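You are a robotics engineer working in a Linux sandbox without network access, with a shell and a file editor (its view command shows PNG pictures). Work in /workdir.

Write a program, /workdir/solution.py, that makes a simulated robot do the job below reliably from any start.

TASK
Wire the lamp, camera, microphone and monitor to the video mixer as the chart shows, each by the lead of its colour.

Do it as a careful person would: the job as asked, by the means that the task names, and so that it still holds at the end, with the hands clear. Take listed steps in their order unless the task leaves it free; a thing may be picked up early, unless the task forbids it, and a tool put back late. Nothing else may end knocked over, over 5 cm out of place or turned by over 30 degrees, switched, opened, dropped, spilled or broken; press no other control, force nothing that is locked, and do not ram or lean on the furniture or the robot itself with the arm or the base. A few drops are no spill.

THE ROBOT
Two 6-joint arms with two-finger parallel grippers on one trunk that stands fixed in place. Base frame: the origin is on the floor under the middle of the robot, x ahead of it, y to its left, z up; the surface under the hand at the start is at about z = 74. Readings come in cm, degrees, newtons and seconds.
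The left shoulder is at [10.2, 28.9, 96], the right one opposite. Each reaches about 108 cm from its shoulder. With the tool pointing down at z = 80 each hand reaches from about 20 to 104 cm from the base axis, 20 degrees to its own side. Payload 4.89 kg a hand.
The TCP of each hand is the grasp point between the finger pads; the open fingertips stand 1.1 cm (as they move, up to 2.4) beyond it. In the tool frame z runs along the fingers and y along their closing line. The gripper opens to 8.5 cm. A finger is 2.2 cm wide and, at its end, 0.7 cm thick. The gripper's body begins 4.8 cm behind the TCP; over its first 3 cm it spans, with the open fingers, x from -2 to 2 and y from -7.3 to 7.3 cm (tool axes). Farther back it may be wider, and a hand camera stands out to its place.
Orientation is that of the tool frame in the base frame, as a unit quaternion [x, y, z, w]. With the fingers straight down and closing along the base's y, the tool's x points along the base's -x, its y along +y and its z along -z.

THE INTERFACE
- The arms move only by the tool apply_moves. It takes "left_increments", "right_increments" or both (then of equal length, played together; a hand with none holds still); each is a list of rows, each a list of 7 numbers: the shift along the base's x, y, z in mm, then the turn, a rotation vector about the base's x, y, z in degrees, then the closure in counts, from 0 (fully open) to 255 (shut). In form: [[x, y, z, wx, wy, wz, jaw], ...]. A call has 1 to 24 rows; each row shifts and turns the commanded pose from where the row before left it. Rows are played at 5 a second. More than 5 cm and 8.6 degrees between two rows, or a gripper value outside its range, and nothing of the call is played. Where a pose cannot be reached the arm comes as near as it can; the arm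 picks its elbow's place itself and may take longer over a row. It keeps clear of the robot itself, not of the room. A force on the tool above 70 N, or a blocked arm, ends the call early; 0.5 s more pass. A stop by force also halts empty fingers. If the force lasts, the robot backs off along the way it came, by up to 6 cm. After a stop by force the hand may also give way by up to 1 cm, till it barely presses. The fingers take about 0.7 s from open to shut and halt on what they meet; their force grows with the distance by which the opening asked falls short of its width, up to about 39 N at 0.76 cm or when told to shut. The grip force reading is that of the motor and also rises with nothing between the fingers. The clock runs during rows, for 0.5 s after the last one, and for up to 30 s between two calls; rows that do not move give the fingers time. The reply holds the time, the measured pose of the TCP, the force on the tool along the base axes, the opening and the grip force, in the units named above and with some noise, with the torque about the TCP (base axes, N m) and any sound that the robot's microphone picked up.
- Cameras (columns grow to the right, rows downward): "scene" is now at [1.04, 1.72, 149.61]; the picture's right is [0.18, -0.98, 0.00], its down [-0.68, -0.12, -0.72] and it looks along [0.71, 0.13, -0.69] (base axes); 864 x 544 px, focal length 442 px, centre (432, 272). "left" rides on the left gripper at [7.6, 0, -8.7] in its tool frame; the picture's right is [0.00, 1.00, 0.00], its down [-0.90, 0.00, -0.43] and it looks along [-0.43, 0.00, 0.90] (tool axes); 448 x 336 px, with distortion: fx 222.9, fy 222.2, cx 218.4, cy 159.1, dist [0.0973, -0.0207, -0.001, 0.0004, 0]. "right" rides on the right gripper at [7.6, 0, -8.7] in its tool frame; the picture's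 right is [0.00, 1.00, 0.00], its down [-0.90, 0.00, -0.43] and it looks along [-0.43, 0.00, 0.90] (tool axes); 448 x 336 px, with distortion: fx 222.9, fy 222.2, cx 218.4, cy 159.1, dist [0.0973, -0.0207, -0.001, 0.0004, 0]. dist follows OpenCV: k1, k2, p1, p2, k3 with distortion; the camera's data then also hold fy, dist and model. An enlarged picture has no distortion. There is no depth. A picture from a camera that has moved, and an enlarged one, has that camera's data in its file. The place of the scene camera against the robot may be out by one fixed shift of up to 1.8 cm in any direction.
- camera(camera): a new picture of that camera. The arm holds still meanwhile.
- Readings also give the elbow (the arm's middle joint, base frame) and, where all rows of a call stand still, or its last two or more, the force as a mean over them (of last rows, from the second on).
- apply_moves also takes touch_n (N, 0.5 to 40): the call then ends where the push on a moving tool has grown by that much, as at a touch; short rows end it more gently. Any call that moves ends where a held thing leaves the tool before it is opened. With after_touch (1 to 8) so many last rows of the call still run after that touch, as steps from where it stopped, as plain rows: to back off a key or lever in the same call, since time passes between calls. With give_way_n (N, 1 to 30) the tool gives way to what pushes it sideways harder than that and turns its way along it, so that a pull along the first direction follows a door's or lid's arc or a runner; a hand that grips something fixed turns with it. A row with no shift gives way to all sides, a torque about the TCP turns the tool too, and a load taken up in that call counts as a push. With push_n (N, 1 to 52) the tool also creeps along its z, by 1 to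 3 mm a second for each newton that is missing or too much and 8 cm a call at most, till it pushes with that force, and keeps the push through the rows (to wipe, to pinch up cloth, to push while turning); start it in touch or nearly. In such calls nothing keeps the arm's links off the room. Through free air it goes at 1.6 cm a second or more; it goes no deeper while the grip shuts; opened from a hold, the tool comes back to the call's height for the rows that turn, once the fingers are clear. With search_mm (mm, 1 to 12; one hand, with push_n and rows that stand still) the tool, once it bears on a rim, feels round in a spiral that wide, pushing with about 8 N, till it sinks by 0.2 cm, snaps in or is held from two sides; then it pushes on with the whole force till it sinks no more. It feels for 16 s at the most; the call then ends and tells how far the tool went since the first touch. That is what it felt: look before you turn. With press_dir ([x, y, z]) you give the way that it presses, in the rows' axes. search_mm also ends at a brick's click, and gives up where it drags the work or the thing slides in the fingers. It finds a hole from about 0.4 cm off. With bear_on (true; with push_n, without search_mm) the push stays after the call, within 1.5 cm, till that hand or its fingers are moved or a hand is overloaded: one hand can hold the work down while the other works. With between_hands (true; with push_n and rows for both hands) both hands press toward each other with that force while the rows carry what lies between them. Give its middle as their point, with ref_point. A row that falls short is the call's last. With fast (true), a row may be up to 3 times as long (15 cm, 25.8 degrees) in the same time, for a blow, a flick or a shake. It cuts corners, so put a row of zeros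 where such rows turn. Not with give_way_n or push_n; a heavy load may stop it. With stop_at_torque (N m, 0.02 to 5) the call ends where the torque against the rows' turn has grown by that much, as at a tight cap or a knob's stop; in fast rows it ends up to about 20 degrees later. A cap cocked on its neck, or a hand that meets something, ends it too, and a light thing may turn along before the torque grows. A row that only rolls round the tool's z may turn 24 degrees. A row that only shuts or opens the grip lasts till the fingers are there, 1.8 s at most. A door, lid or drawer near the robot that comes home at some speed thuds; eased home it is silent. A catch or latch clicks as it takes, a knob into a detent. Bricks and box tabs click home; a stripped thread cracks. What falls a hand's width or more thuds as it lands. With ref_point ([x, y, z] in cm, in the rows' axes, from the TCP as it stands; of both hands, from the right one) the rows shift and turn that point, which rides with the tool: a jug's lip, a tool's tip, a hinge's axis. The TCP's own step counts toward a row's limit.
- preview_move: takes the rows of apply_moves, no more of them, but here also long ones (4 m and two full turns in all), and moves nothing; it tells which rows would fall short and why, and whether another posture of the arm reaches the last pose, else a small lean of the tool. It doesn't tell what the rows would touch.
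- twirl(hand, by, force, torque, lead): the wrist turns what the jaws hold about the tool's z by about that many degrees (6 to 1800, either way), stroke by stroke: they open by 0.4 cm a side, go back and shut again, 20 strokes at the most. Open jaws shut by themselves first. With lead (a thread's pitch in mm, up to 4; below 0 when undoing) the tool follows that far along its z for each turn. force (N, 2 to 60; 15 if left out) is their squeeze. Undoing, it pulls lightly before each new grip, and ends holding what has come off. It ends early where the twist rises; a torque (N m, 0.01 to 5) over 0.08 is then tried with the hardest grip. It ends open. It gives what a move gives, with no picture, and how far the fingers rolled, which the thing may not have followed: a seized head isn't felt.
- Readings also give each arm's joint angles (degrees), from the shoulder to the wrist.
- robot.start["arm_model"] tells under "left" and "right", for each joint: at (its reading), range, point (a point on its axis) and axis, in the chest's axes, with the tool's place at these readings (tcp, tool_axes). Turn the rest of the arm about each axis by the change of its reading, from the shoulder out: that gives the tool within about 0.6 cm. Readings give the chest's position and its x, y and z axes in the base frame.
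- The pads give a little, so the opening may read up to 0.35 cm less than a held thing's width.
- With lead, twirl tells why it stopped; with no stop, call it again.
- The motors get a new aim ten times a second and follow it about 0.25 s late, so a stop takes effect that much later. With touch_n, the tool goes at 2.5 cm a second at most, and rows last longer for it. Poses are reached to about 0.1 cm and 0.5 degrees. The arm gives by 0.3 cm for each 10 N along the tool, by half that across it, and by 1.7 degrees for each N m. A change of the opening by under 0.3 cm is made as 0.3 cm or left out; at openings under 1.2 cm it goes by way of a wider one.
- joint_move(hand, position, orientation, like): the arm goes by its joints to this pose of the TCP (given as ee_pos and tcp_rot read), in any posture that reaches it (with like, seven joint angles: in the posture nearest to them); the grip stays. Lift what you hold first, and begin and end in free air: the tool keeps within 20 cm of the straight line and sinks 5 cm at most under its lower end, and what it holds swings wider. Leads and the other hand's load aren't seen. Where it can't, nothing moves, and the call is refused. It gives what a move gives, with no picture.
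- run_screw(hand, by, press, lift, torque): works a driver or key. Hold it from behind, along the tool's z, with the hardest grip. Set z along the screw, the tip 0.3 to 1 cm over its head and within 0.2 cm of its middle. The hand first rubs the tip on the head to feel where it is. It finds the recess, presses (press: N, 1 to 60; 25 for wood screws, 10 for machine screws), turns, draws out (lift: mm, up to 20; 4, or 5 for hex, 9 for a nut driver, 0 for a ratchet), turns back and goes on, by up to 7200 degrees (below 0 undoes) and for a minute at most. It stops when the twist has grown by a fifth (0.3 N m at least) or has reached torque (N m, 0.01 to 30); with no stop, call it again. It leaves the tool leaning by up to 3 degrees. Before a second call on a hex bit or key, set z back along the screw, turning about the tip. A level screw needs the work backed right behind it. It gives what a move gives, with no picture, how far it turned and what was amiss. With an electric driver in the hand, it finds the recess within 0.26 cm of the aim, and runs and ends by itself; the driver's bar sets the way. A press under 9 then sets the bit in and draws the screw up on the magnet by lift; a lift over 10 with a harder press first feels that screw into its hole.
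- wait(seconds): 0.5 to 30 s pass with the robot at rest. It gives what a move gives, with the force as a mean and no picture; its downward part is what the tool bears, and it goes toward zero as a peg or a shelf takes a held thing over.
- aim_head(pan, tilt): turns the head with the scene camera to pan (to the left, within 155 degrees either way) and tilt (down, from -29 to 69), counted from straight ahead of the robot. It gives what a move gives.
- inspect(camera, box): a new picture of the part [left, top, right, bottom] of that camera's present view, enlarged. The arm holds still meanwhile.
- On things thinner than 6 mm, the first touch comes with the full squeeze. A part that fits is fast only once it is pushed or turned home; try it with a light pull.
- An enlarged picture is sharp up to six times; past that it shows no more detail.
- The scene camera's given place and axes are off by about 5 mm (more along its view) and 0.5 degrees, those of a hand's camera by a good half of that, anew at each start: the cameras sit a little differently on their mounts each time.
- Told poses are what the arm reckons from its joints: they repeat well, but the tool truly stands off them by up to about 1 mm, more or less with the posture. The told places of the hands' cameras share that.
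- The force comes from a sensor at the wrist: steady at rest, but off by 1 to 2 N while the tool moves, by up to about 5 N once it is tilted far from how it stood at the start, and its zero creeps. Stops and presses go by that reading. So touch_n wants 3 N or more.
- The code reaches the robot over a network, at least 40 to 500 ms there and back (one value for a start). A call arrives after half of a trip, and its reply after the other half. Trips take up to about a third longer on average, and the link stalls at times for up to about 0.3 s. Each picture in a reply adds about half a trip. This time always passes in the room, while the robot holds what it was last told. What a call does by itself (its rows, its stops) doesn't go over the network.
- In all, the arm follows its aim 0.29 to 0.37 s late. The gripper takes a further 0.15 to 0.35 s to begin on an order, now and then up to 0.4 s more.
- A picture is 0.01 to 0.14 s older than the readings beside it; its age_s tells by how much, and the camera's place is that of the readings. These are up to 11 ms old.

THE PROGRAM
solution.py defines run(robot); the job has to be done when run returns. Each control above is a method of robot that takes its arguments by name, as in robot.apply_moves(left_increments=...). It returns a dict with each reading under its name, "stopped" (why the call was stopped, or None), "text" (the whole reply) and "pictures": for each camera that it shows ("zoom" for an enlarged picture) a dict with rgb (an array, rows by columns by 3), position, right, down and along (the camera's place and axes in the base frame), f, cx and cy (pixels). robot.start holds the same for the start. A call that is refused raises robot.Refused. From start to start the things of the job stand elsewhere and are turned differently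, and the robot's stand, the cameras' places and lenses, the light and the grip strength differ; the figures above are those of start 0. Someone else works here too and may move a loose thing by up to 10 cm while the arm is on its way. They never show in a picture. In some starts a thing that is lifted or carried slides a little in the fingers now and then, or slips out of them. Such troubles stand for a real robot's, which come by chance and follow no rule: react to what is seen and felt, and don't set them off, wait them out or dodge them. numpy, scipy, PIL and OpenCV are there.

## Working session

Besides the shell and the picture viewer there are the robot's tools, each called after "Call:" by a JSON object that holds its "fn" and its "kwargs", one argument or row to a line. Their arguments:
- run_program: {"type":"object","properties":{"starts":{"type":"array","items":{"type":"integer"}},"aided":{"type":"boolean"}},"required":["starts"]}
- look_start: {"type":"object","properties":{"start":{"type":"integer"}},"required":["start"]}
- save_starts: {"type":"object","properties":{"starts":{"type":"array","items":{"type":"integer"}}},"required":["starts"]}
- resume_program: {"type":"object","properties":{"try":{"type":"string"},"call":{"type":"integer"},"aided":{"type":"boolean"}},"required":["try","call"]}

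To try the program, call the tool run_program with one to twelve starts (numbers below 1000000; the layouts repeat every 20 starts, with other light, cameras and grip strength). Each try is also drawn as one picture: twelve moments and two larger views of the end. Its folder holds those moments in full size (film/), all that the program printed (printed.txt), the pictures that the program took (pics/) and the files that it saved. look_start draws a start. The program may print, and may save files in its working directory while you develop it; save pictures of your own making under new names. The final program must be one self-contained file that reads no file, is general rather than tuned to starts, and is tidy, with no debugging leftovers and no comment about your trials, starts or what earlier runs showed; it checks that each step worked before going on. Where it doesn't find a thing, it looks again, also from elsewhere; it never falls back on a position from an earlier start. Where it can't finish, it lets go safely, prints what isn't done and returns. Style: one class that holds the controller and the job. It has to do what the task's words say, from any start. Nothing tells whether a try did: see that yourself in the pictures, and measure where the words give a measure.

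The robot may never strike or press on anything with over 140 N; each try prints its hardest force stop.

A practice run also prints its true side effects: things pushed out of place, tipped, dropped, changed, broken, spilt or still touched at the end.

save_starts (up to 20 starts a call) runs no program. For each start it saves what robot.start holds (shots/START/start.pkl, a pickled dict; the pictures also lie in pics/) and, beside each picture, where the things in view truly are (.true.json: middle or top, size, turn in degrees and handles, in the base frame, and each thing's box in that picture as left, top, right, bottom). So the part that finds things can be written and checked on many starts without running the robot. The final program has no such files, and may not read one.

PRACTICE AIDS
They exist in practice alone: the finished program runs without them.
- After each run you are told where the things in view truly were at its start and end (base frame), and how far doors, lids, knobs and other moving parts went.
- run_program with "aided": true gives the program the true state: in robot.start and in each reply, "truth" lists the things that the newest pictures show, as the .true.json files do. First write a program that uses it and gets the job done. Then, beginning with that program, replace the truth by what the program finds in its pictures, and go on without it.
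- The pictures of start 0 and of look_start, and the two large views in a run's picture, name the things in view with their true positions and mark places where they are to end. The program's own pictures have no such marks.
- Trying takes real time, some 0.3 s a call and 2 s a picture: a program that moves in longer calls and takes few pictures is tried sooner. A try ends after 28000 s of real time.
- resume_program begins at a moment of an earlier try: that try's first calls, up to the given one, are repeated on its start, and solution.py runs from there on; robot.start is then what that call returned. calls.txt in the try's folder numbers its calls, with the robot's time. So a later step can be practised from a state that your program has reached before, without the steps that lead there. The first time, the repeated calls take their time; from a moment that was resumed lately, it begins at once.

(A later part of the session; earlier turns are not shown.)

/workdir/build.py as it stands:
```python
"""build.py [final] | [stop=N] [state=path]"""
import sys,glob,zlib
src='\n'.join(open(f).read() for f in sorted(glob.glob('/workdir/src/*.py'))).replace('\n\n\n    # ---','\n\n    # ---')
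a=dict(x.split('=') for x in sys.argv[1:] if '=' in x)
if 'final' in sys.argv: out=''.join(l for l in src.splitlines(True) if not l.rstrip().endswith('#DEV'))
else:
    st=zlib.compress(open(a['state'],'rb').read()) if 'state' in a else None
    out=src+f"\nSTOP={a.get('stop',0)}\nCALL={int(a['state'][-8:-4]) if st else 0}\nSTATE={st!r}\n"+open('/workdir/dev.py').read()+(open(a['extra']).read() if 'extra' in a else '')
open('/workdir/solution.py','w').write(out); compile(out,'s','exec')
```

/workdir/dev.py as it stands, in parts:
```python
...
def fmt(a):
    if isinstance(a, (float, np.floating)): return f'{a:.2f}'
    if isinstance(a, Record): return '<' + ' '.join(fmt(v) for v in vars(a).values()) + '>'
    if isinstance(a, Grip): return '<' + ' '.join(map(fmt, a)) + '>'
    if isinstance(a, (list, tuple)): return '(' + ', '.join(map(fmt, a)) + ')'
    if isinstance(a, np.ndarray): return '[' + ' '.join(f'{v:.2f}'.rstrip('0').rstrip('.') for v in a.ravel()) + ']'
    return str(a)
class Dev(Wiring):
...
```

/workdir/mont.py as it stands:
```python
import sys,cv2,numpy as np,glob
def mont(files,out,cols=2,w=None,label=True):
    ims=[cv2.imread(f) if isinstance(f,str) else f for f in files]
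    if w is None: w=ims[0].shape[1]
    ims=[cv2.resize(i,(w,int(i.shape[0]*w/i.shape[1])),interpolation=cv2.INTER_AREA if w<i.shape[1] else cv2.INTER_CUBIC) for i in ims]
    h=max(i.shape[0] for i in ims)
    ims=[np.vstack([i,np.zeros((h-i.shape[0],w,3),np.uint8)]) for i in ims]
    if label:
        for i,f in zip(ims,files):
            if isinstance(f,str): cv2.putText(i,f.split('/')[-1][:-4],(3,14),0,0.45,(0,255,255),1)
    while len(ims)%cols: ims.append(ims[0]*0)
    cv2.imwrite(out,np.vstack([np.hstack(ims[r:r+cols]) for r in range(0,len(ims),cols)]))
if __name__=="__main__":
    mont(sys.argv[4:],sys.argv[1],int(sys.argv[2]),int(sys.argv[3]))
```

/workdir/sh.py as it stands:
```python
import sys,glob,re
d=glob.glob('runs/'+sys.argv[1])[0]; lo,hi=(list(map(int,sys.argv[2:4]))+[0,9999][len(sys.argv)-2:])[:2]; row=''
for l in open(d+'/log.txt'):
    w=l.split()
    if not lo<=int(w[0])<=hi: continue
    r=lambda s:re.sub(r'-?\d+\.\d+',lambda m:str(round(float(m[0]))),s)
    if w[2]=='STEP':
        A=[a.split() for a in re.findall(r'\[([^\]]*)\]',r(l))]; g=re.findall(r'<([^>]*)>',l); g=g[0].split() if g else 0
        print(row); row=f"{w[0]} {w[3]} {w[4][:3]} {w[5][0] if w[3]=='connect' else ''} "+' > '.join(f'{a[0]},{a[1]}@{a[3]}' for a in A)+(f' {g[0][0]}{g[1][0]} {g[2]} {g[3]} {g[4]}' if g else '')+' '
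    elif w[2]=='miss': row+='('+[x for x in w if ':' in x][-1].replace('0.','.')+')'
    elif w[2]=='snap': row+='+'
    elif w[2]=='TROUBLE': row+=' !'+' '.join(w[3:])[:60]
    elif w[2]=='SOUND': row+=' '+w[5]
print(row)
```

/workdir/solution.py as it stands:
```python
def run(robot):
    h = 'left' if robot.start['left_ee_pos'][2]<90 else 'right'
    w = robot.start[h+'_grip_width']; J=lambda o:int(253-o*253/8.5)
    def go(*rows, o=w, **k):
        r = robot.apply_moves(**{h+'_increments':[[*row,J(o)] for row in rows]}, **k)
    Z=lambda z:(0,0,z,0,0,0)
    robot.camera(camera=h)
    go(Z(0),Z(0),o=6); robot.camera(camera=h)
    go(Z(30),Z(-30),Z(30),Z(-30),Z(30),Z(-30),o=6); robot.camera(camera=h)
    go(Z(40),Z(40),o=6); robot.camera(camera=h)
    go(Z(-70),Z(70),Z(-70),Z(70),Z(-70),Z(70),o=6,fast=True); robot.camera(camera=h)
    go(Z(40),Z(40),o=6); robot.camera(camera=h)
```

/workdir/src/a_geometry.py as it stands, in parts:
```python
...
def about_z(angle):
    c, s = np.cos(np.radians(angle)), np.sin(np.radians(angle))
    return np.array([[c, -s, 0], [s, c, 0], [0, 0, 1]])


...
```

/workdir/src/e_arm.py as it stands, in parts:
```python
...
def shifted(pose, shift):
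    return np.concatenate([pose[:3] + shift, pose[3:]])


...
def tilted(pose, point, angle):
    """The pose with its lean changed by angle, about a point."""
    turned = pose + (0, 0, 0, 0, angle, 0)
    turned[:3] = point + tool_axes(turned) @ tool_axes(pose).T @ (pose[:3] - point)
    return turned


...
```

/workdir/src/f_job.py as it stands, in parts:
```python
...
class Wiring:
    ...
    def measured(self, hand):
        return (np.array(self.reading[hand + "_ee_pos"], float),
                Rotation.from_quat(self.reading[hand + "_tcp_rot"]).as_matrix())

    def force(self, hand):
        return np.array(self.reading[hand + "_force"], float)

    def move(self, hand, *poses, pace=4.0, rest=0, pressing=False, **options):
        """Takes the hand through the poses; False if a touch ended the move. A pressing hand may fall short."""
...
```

```bash
cd /workdir && ls runs/031_start394/state* | head -3; cat > x2.py <<'E'
def _pi(s, hand, mouth, place, inward, tip):
    start = mouth.copy(); s.move(hand, shifted(start, -0.4 * inward), pace=0.8, rest=2); free = s.force(hand)
    for bear, tilt, yaw in VARS:
        p = tilted(start, place, tilt); R = about_z(yaw); p = np.array([*(place + R @ (p[:3] - place)), p[3] + yaw, *p[4:]])
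        s.move(hand, shifted(p, -0.1 * inward), pace=0.8, rest=2)
        aside = np.zeros(3); s.sounds = []; tr = []; snap = 0; first = None
        for depth in np.arange(0.5, tip + 1.3, 0.12):
            s.move(hand, shifted(p, depth * inward + aside), pace=0.3, pressing=True)
            felt = s.force(hand) - free; push = -felt @ inward; sunk = (s.measured(hand)[0] - p[:3]) @ inward
            tr.append(f'{sunk:.2f}:{push:.0f}/{felt[2]:.0f}')
            if any('snap' in x for x in s.sounds): tr.append('S'); s.sounds = []; snap = 1
            if sunk > tip + 0.2 or push > 26: break
            side = felt - bear * UP * min(1, push / 8); aside += np.clip((side - inward * (side @ inward)) / 40, -0.12, 0.12)
        print(bear, tilt, yaw, *tr[2:], fmt(aside))
        slid = max(0, sunk - tip + (0 if snap else 0.42))
        s.move(hand, shifted(p, sunk * inward + aside * (1, 1, 0)), pace=0.3, pressing=True)
        start = shifted(start, slid * inward + aside * (1, 1, 0)); place = place + slid * inward
        s.move(hand, shifted(p, (slid - 0.1) * inward + aside * (1, 1, 0)), pace=0.3, pressing=True)
    raise ValueError
VARS = [(3, 0, 0), (8, 0, 0), (13, 0, 0), (0, 0, 0), (3, 3, 0), (3, -3, 0), (3, 0, 3), (3, 0, -3)]
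Dev.push_in = _pi
E
python build.py state=runs/031_start394/state_0061.pkl extra=x2.py
```

```text
runs/031_start394/state_0030.pkl
runs/031_start394/state_0060.pkl
runs/031_start394/state_0103.pklTraceback (most recent call last):
  File "/workdir/build.py", line 7, in <module>
    st=zlib.compress(open(a['state'],'rb').read()) if 'state' in a else None
                     ~~~~^^^^^^^^^^^^^^^^^
FileNotFoundError: [Errno 2] No such file or directory: 'runs/031_start394/state_0061.pkl'
```

```bash
cd /workdir && python build.py state=runs/031_start394/state_0060.pkl extra=x2.py
```

```text
(no output)
```

Call:
{"fn": "resume_program", "kwargs": {
  "try": "031_start394",
  "call": 60
}}

```text
start 394: the program ran to its end; ended at 349 s after 161 calls; force stops 0; side effects: fk red lead b is still touched; picture: runs/033_start394/film.png
truly, at the start (base frame, cm): red lead middle [72.0, 41.3, 74.3]; red plug middle [59.8, 43.8, 74.6], turned -67.0 degrees; red plug middle [65.3, 30.9, 74.6], turned -67.0 degrees; blue lead middle [73.7, 15.3, 74.4]; blue plug middle [68.3, 21.4, 74.6], turned -88.0 degrees; blue plug middle [68.9, 7.4, 74.6], turned -88.0 degrees; yellow lead middle [74.2, -5.7, 74.4]; yellow plug middle [65.5, -14.3, 74.6], turned -102.0 degrees; yellow plug middle [68.3, -0.6, 74.6], turned -102.0 degrees; green lead middle [76.7, -27.0, 74.3]; green plug middle [65.8, -32.8, 74.6], turned -96.0 degrees; green plug middle [67.3, -18.9, 74.6], turned -96.0 degrees; video camera middle [79.6, 23.6, 82.0], turned -86.0 degrees; video lamp middle [83.2, 37.2, 84.3], turned -85.0 degrees; field monitor middle [82.0, -24.7, 83.1], turned -92.0 degrees; desk microphone middle [85.7, -11.3, 84.0], turned -91.0 degrees
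truly, at the end (base frame, cm): red lead middle [73.0, 42.6, 74.8]; red plug middle [59.8, 43.8, 74.6], turned -66.0 degrees; red plug middle [76.9, 36.9, 77.1], turned 93.0 degrees; blue lead middle [73.7, 15.3, 74.4]; blue plug middle [68.3, 21.4, 74.6], turned -88.0 degrees; blue plug middle [68.9, 7.4, 74.6], turned -88.0 degrees; yellow lead middle [72.8, -6.0, 75.2]; yellow plug middle [65.7, -14.0, 74.6], turned -100.0 degrees; yellow plug middle [66.7, 0.0, 74.8], turned -154.0 degrees; green lead middle [69.3, -22.6, 74.3]; green plug middle [65.3, -33.1, 74.6], turned -69.0 degrees; green plug middle [54.7, -18.9, 74.6], turned -78.0 degrees; video lamp middle [84.9, 37.5, 84.2], turned -85.0 degrees; video camera middle [79.6, 23.6, 82.0], turned -86.0 degrees; red tape gun middle [72.4, 60.4, 76.9], turned 10.0 degrees; video mixer middle [82.5, 5.5, 76.4], turned -90.0 degrees
truly, parts that move: brown carton right bottom flap turns from 90 (shut) to 0 (open) degrees: -0 at the start, -0 to -0 on the way, -0 at the end
MIC lead: the socket of the MIC is not where it was seen
3 0 0 0.44:8/2 0.52:10/3 0.57:10/4 0.72:10/3 0.98:7/1 S 1.09:7/2 1.10:10/4 1.11:16/3 1.21:17/4 [-0.02 0.16 -0.16]
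8 0 0 0.45:7/3 0.55:11/7 0.59:12/7 0.94:7/6 S 1.03:9/6 1.03:12/8 1.03:15/9 1.04:18/7 1.05:24/10 1.20:24/10 [0 -0.03 -0.36]
13 0 0 0.45:8/4 0.53:11/7 0.57:12/8 0.94:7/9 S 0.97:13/11 0.98:16/12 0.99:19/13 0.99:22/15 1.00:25/14 1.01:28/14 [0 -0.03 -0.66]
0 0 0 0.46:9/1 0.53:11/1 0.55:12/-0 0.62:14/-1 0.99:7/-0 S 1.00:9/0 1.01:13/1 1.26:15/6 [-0.01 0.06 0.05]
3 3 0 0.47:8/3 0.50:9/3 0.55:11/4 0.67:12/4 0.76:13/4 0.84:11/2 1.10:11/4 1.23:8/2 S [0 -0.01 -0.03]
3 -3 0 0.49:9/3 0.55:11/3 0.67:12/3 0.97:6/2 S 1.02:9/2 1.02:10/2 1.19:13/4 1.30:12/4 [0 -0 -0.16]
3 0 3 0.48:9/2 0.53:11/2 0.57:12/4 0.71:12/3 0.82:12/2 1.04:9/3 1.18:8/2 S 1.19:13/5 1.28:13/3 [-0 0.02 -0.02]
3 0 -3 0.49:8/2 0.56:10/2 0.61:13/4 0.92:6/2 S 1.02:7/2 1.03:12/5 1.19:10/2 1.19:13/4 1.30:13/2 [0 -0.01 -0.09]
Traceback (most recent call last):
  File "solution.py", line 1601, in run
    try: w.run()
         ~~~~~^^
  File "solution.py", line 1533, in run
    self.work()
    ~~~~~~~~~^^
  File "solution.py", line 1522, in work
    action()
    ~~~~~~^^
  File "solution.py", line 1248, in connect
    if not self.push_in(hand, shifted(mouth, offset), place + offset, inward, self.things[word].plug.tip):
           ~~~~~~~~~~~~^^^^^^^^^^^^^^^^^^^^^^^^^^^^^^^^^^^^^^^^^^^^^^^^^^^^^^^^^^^^^^^^^^^^^^^^^^^^^^^^^^
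  File "solution.py", line 1621, in _pi
    raise ValueError
ValueError
```

```bash
cd /workdir && grep -E "socket" runs/033*/log.txt | head -3; python sh.py 031_start386 | tail -n +2; python mont.py my/a.png 4 420 $(ls runs/031_start386/sv_* | sed -n '3,22p')
```

```text
82 t179 socket MIC False [-0 0.44 -0.56] 0.20
82 t179 socket MIC False [0 0 0.04] 0.38
82 t179 TROUBLE the socket of the MIC is not where it was seen
32 free MIC  65,-2@177 rT -20 0.20 0 
63 connect MON F 63,-31@197 rF 20 0.15 0 +
92 connect MIC F 53,-2@169 lF 20 0.15 0 (2.50:11) !the plug did not go in
134 connect CAM F 58,13@147 lF 20 0.15 0 +
162 shift LAM  67,16@177 > 56,16@0 lT 0 0.20 0 
180 connect LAM F 56,16@167 lF 20 0.15 0 +
211 shift MIC  65,15@134 > 57,15@0 lT 0 0.55 0 
229 connect MIC F 53,-2@233 rF 20 0.15 0 +
257 connect MON T 59,-17@217 rT 34 0.15 0 (-.00:8)+
287 connect LAM T 66,33@116 lT 34 0.15 0  !a cable lies against the red plug
296 shift LAM  66,33@116 > 57,40@-40 lT 0 0.55 0  pop
314 connect LAM F 70,35@353 lF 20 0.15 0 +
341 shift LAM  66,35@105 > 58,35@0 lT 0 0.55 0  !stopped in row 2 (left hand): the force on the tool passed i
355 press_home LAM   
369 shift LAM  66,35@112 > 58,37@-20 lT 0 0.55 0 
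387 connect LAM T 64,35@109 lT 34 0.15 0  !a cable lies against the red plug
396 press_home LAM   
410 shift LAM  64,35@109 > 57,38@-20 lT 0 0.55 0 
428 connect LAM T 62,36@135 lT 34 0.15 0 +
456 connect MIC T 57,15@153 lT 34 0.15 0 +
485 tug CAM  68,34@0 > 59,36@0  !the fingers missed the blue cable
493 tug CAM  68,34@-10 > 60,36@-10  !stopped in row 2 (left hand): the held thing left the tool;  pop
502 connect LAM F 72,36@1 lF 20 0.15 0 +
529 tug CAM  68,33@-15 > 56,35@-15 
541 tug CAM  65,33@10 > 59,33@10  !the fingers missed the blue cable
```

View /workdir/my/a.png

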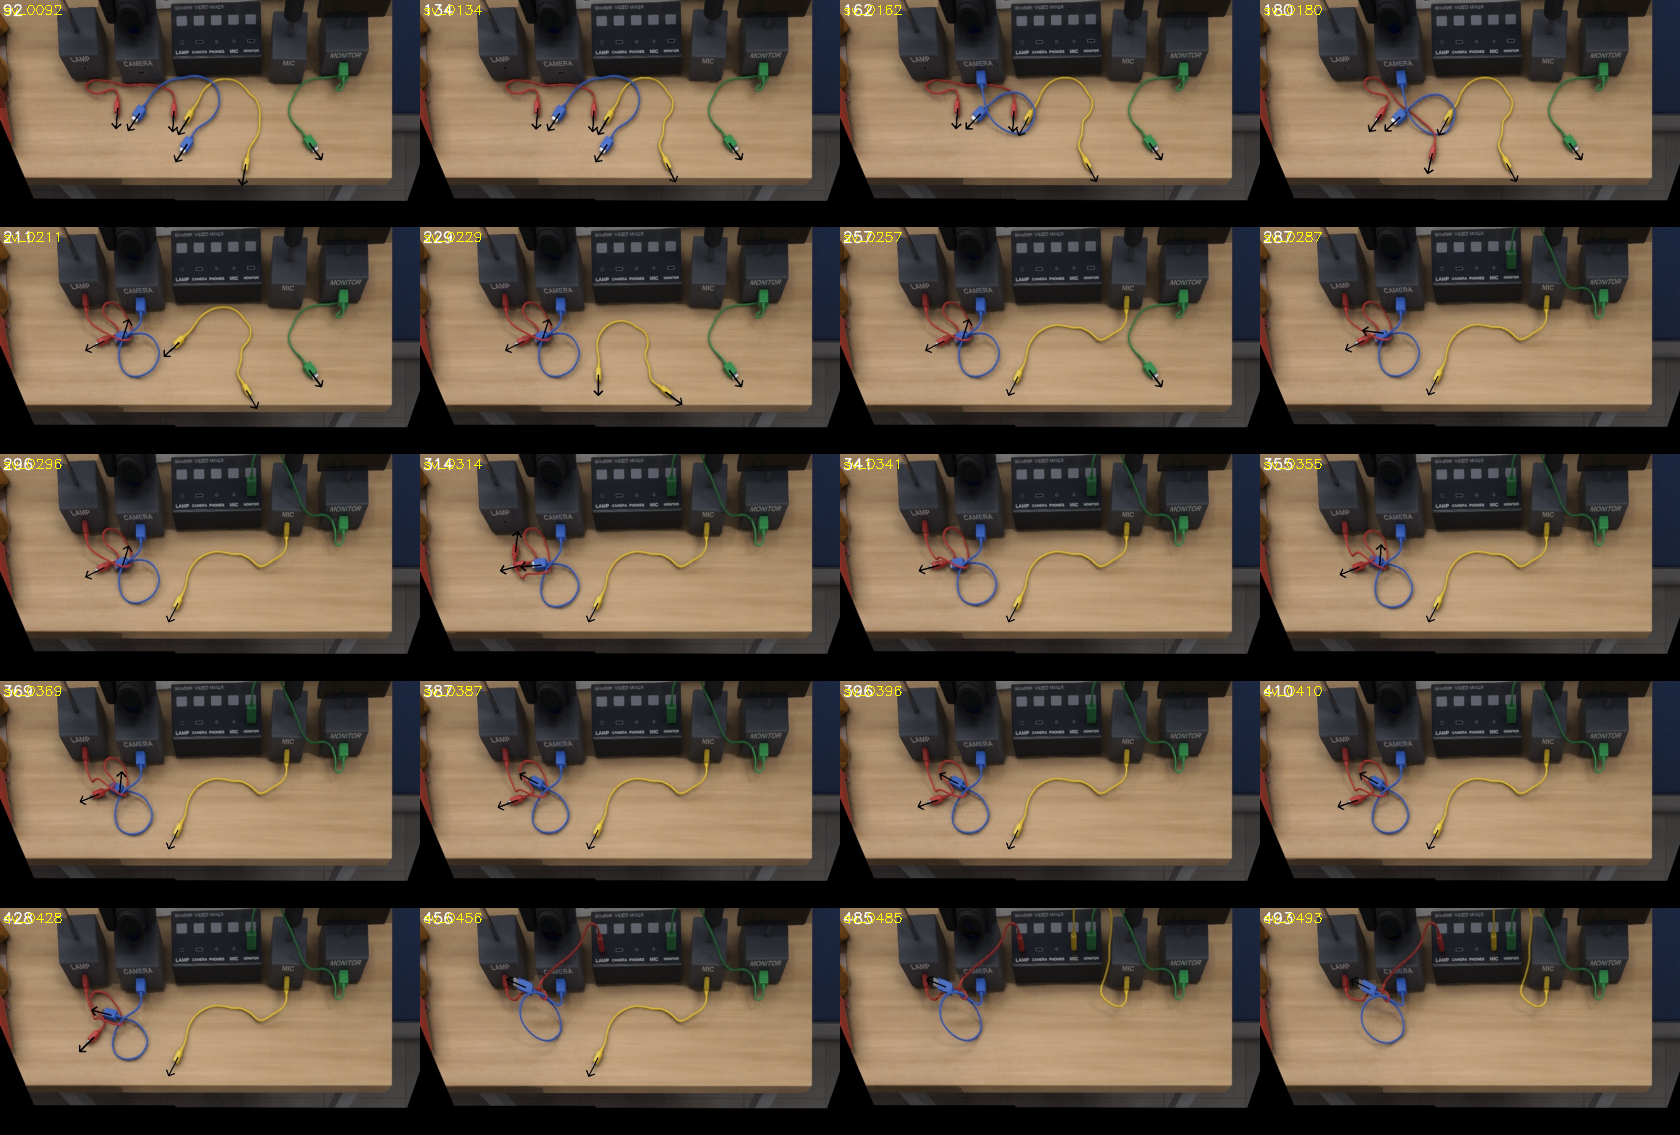

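```bash
cd /workdir && python sh.py 031_start392 | tail -n +2; python sh.py 031_start384 | tail -n +2;  grep -h "seated?" runs/031_start392/log.txt | tail -3; python mont.py my/a.png 4 420 $(ls runs/031_start392/sv_* | sed -n '1,2p;8,17p') $(ls runs/031_start384/sv_* | sed -n '1,3p;7,11p')
```

```text
32 free MIC  66,7@162 rT -20 0.20 0 
63 free LAM  60,37@159 rT -20 0.20 35 
96 connect MIC F 53,7@185 rF 20 0.15 0 +
126 connect LAM F 54,37@171 lF 20 0.15 0 (2.13:13) !the plug did not go in
166 connect MON F 60,-28@199 rF 20 0.15 0 +
194 connect CAM F 66,13@160 lF 20 0.15 0 +
224 shift LAM  65,48@132 > 57,48@0 lT 0 0.55 0 
242 connect LAM F 54,37@164 lF 20 0.15 0 +
272 connect LAM T 58,47@135 lT 34 0.15 0 +
300 tug MON  72,-14@-1 > 67,-18@-1 
312 connect MON T 51,-13@159 rT 34 0.15 0 +
340 connect MIC T 59,-8@125 rT 34 0.15 0 +
369 shift CAM  71,26@156 > 56,25@35 lT -20 0.20 35  !stopped in row 1 (left hand): the held thing left the tool; 
385 press_home CAM   
399 press_home CAM   
413 shift CAM  71,25@157 > 56,24@35 lT -20 0.55 35  pop
431 connect CAM F 70,30@375 lF 20 0.15 0 +
458 shift CAM  71,25@156 > 56,25@35 lT -20 0.55 35  !stopped in row 1 (left hand): the held thing left the tool; 
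474 shift CAM  71,25@163 > 57,25@35 lT 0 0.55 35  !stopped in row 2 (left hand): the force on the tool passed i
486 shift CAM  71,25@164 > 56,25@0 lT -35 0.55 0 
504 connect CAM T 58,24@468 rT 34 0.15 0  !a cable lies against the blue plug
514 shift CAM  58,24@468 > 54,27@-40 lT 0 0.55 0 
532 connect CAM T 55,26@454 lT 34 0.15 0  !a cable lies against the blue plug
541 shift CAM  55,26@454 > 56,34@-100 lT 0 0.55 0 
559 connect CAM T 56,34@72 lT 34 0.15 0 +
32 free CAM  66,8@179 rT -20 0.20 0  !the left hand fell short
65 free CAM  64,8@163 rT -35 0.55 0 
96 connect MIC F 67,1@182 lF 20 0.15 0 +
127 connect LAM F 62,48@186 lF 20 0.15 0 +
156 shift CAM  65,23@141 > 57,26@-20 lT 0 0.55 0 
174 connect CAM F 54,8@523 lF 20 0.15 0 +
203 shift MON  71,-14@182 > 56,-14@0 rT -20 0.20 0 
221 connect MON F 68,-27@214 rF 12 0.15 0 +
249 connect LAM T 63,34@152 lT 34 0.15 0 +
277 connect MON T 54,-14@254 rT 34 0.15 0 +
305 connect CAM T 60,25@176 lT 34 0.15 0 +
333 shift MIC  70,22@151 > 55,9@40 lT -35 0.20 0  pop
351 shift CAM  75,21@463 > 60,32@50 lT -20 0.55 90  pop thud
369 connect CAM F 68,32@356 lF 20 0.15 0  !the blue plug does not show clearly
378 shift CAM  61,20@89 > 57,22@-20 lT 0 0.55 0 
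396 shift CAM  56,22@500 > 55,27@-80 lT 0 0.55 0 
414 connect CAM F 52,27@46 rF 20 0.15 0 +
442 connect MIC T 60,18@177 lT 34 0.15 0 +
472 connect CAM T 62,34@19 lT 34 0.15 0  !the fingers closed to 2.4 cm on the blue plug
490 shift CAM  62,34@20 > 57,34@0 lT 0 0.55 0 
509 connect CAM T 57,35@98 lT 34 0.15 0 (.08:11)(.07:11)(.06:8)(.09:11)(.09:12)(.08:11)(.09:12)(.09:9)(.06:12) !the plug did not go in
569 shift CAM  57,35@444 > 56,40@-80 lT 0 0.55 0 
587 connect CAM T 58,39@76 rT 34 0.15 0  !the blue plug does not show clearly
597 shift CAM  58,39@76 > 59,44@-100 lT 0 0.55 0 
615 connect CAM T 60,42@434 rT 34 0.15 0  !the blue plug does not show clearly
625 shift CAM  60,42@74 > 55,44@-20 lT 0 0.55 0 
643 connect CAM T 59,39@140 lT 34 0.15 0 +
413 t755 seated? CAMERA False (0.58, 0.61) 0.73 0.93
431 t788 seated? CAMERA False (0.27, 0.27) 0.24 0.24
588 t1051 seated? LAMP True (0.13, 0.11) 0.51 0.87
```

View /workdir/my/a.png

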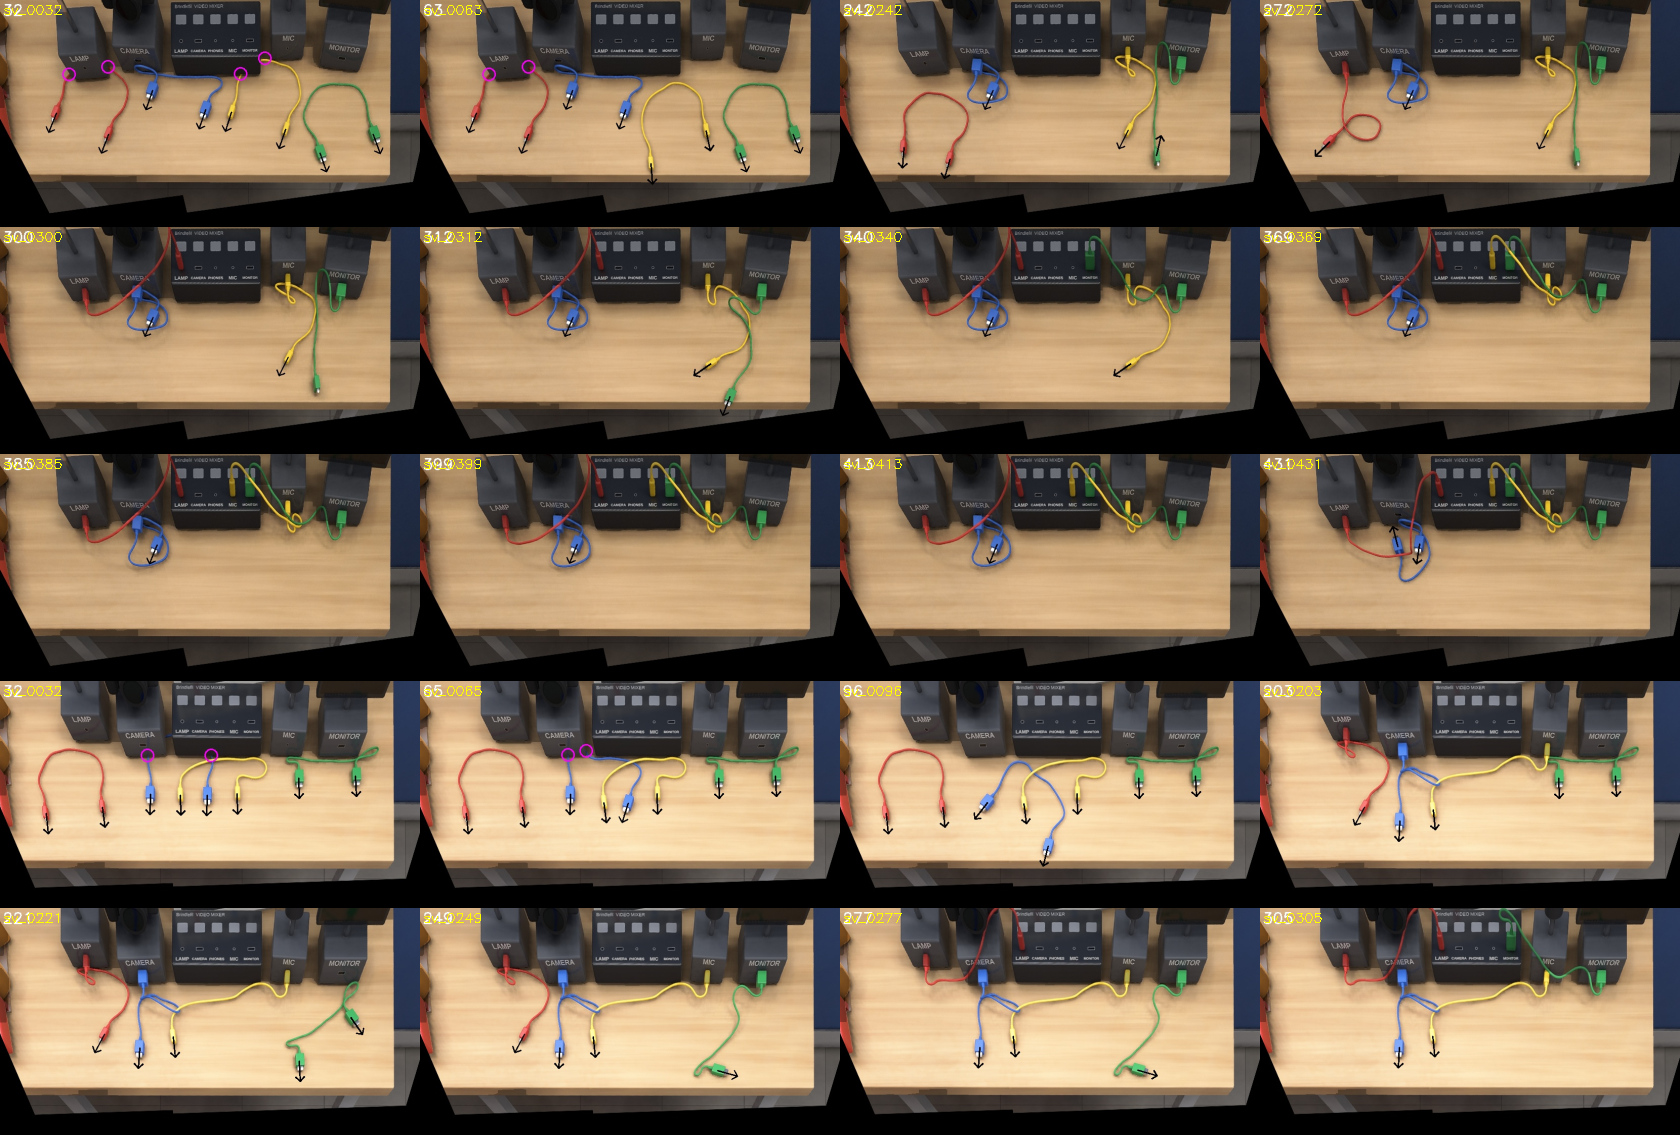

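```bash
cd /workdir && python - <<'E'
import glob,cv2,numpy as np
L={}
for d in sorted(glob.glob('runs/0[123]*')):
    f=sorted(glob.glob(d+'/sv_*'))
    if f and int(f[0][-8:-4])<50: L[int(d.split('start')[1])%20]=f[0]
print({k:v[5:17] for k,v in sorted(L.items())})
ims=[]
for k in range(20):
    im=cv2.resize(cv2.imread(L[k])[90:380,60:800],(440,172),interpolation=cv2.INTER_AREA) if k in L else np.zeros((172,440,3),np.uint8)
    cv2.putText(im,str(k),(3,165),0,.7,(0,0,0),2); ims.append(im)
cv2.imwrite('my/a.png',np.vstack([np.hstack(ims[i:i+4]) for i in range(0,20,4)]))
E
```

```text
{0: '024_start340', 1: '030_start381', 2: '025_start362', 3: '031_start383', 4: '031_start384', 5: '025_start365', 6: '031_start386', 7: '024_start327', 8: '031_start388', 9: '031_start389', 10: '031_start390', 11: '025_start371', 12: '031_start392', 13: '025_start373', 14: '031_start394', 15: '025_start375', 16: '031_start396', 17: '024_start357', 18: '025_start378', 19: '025_start379'}
```

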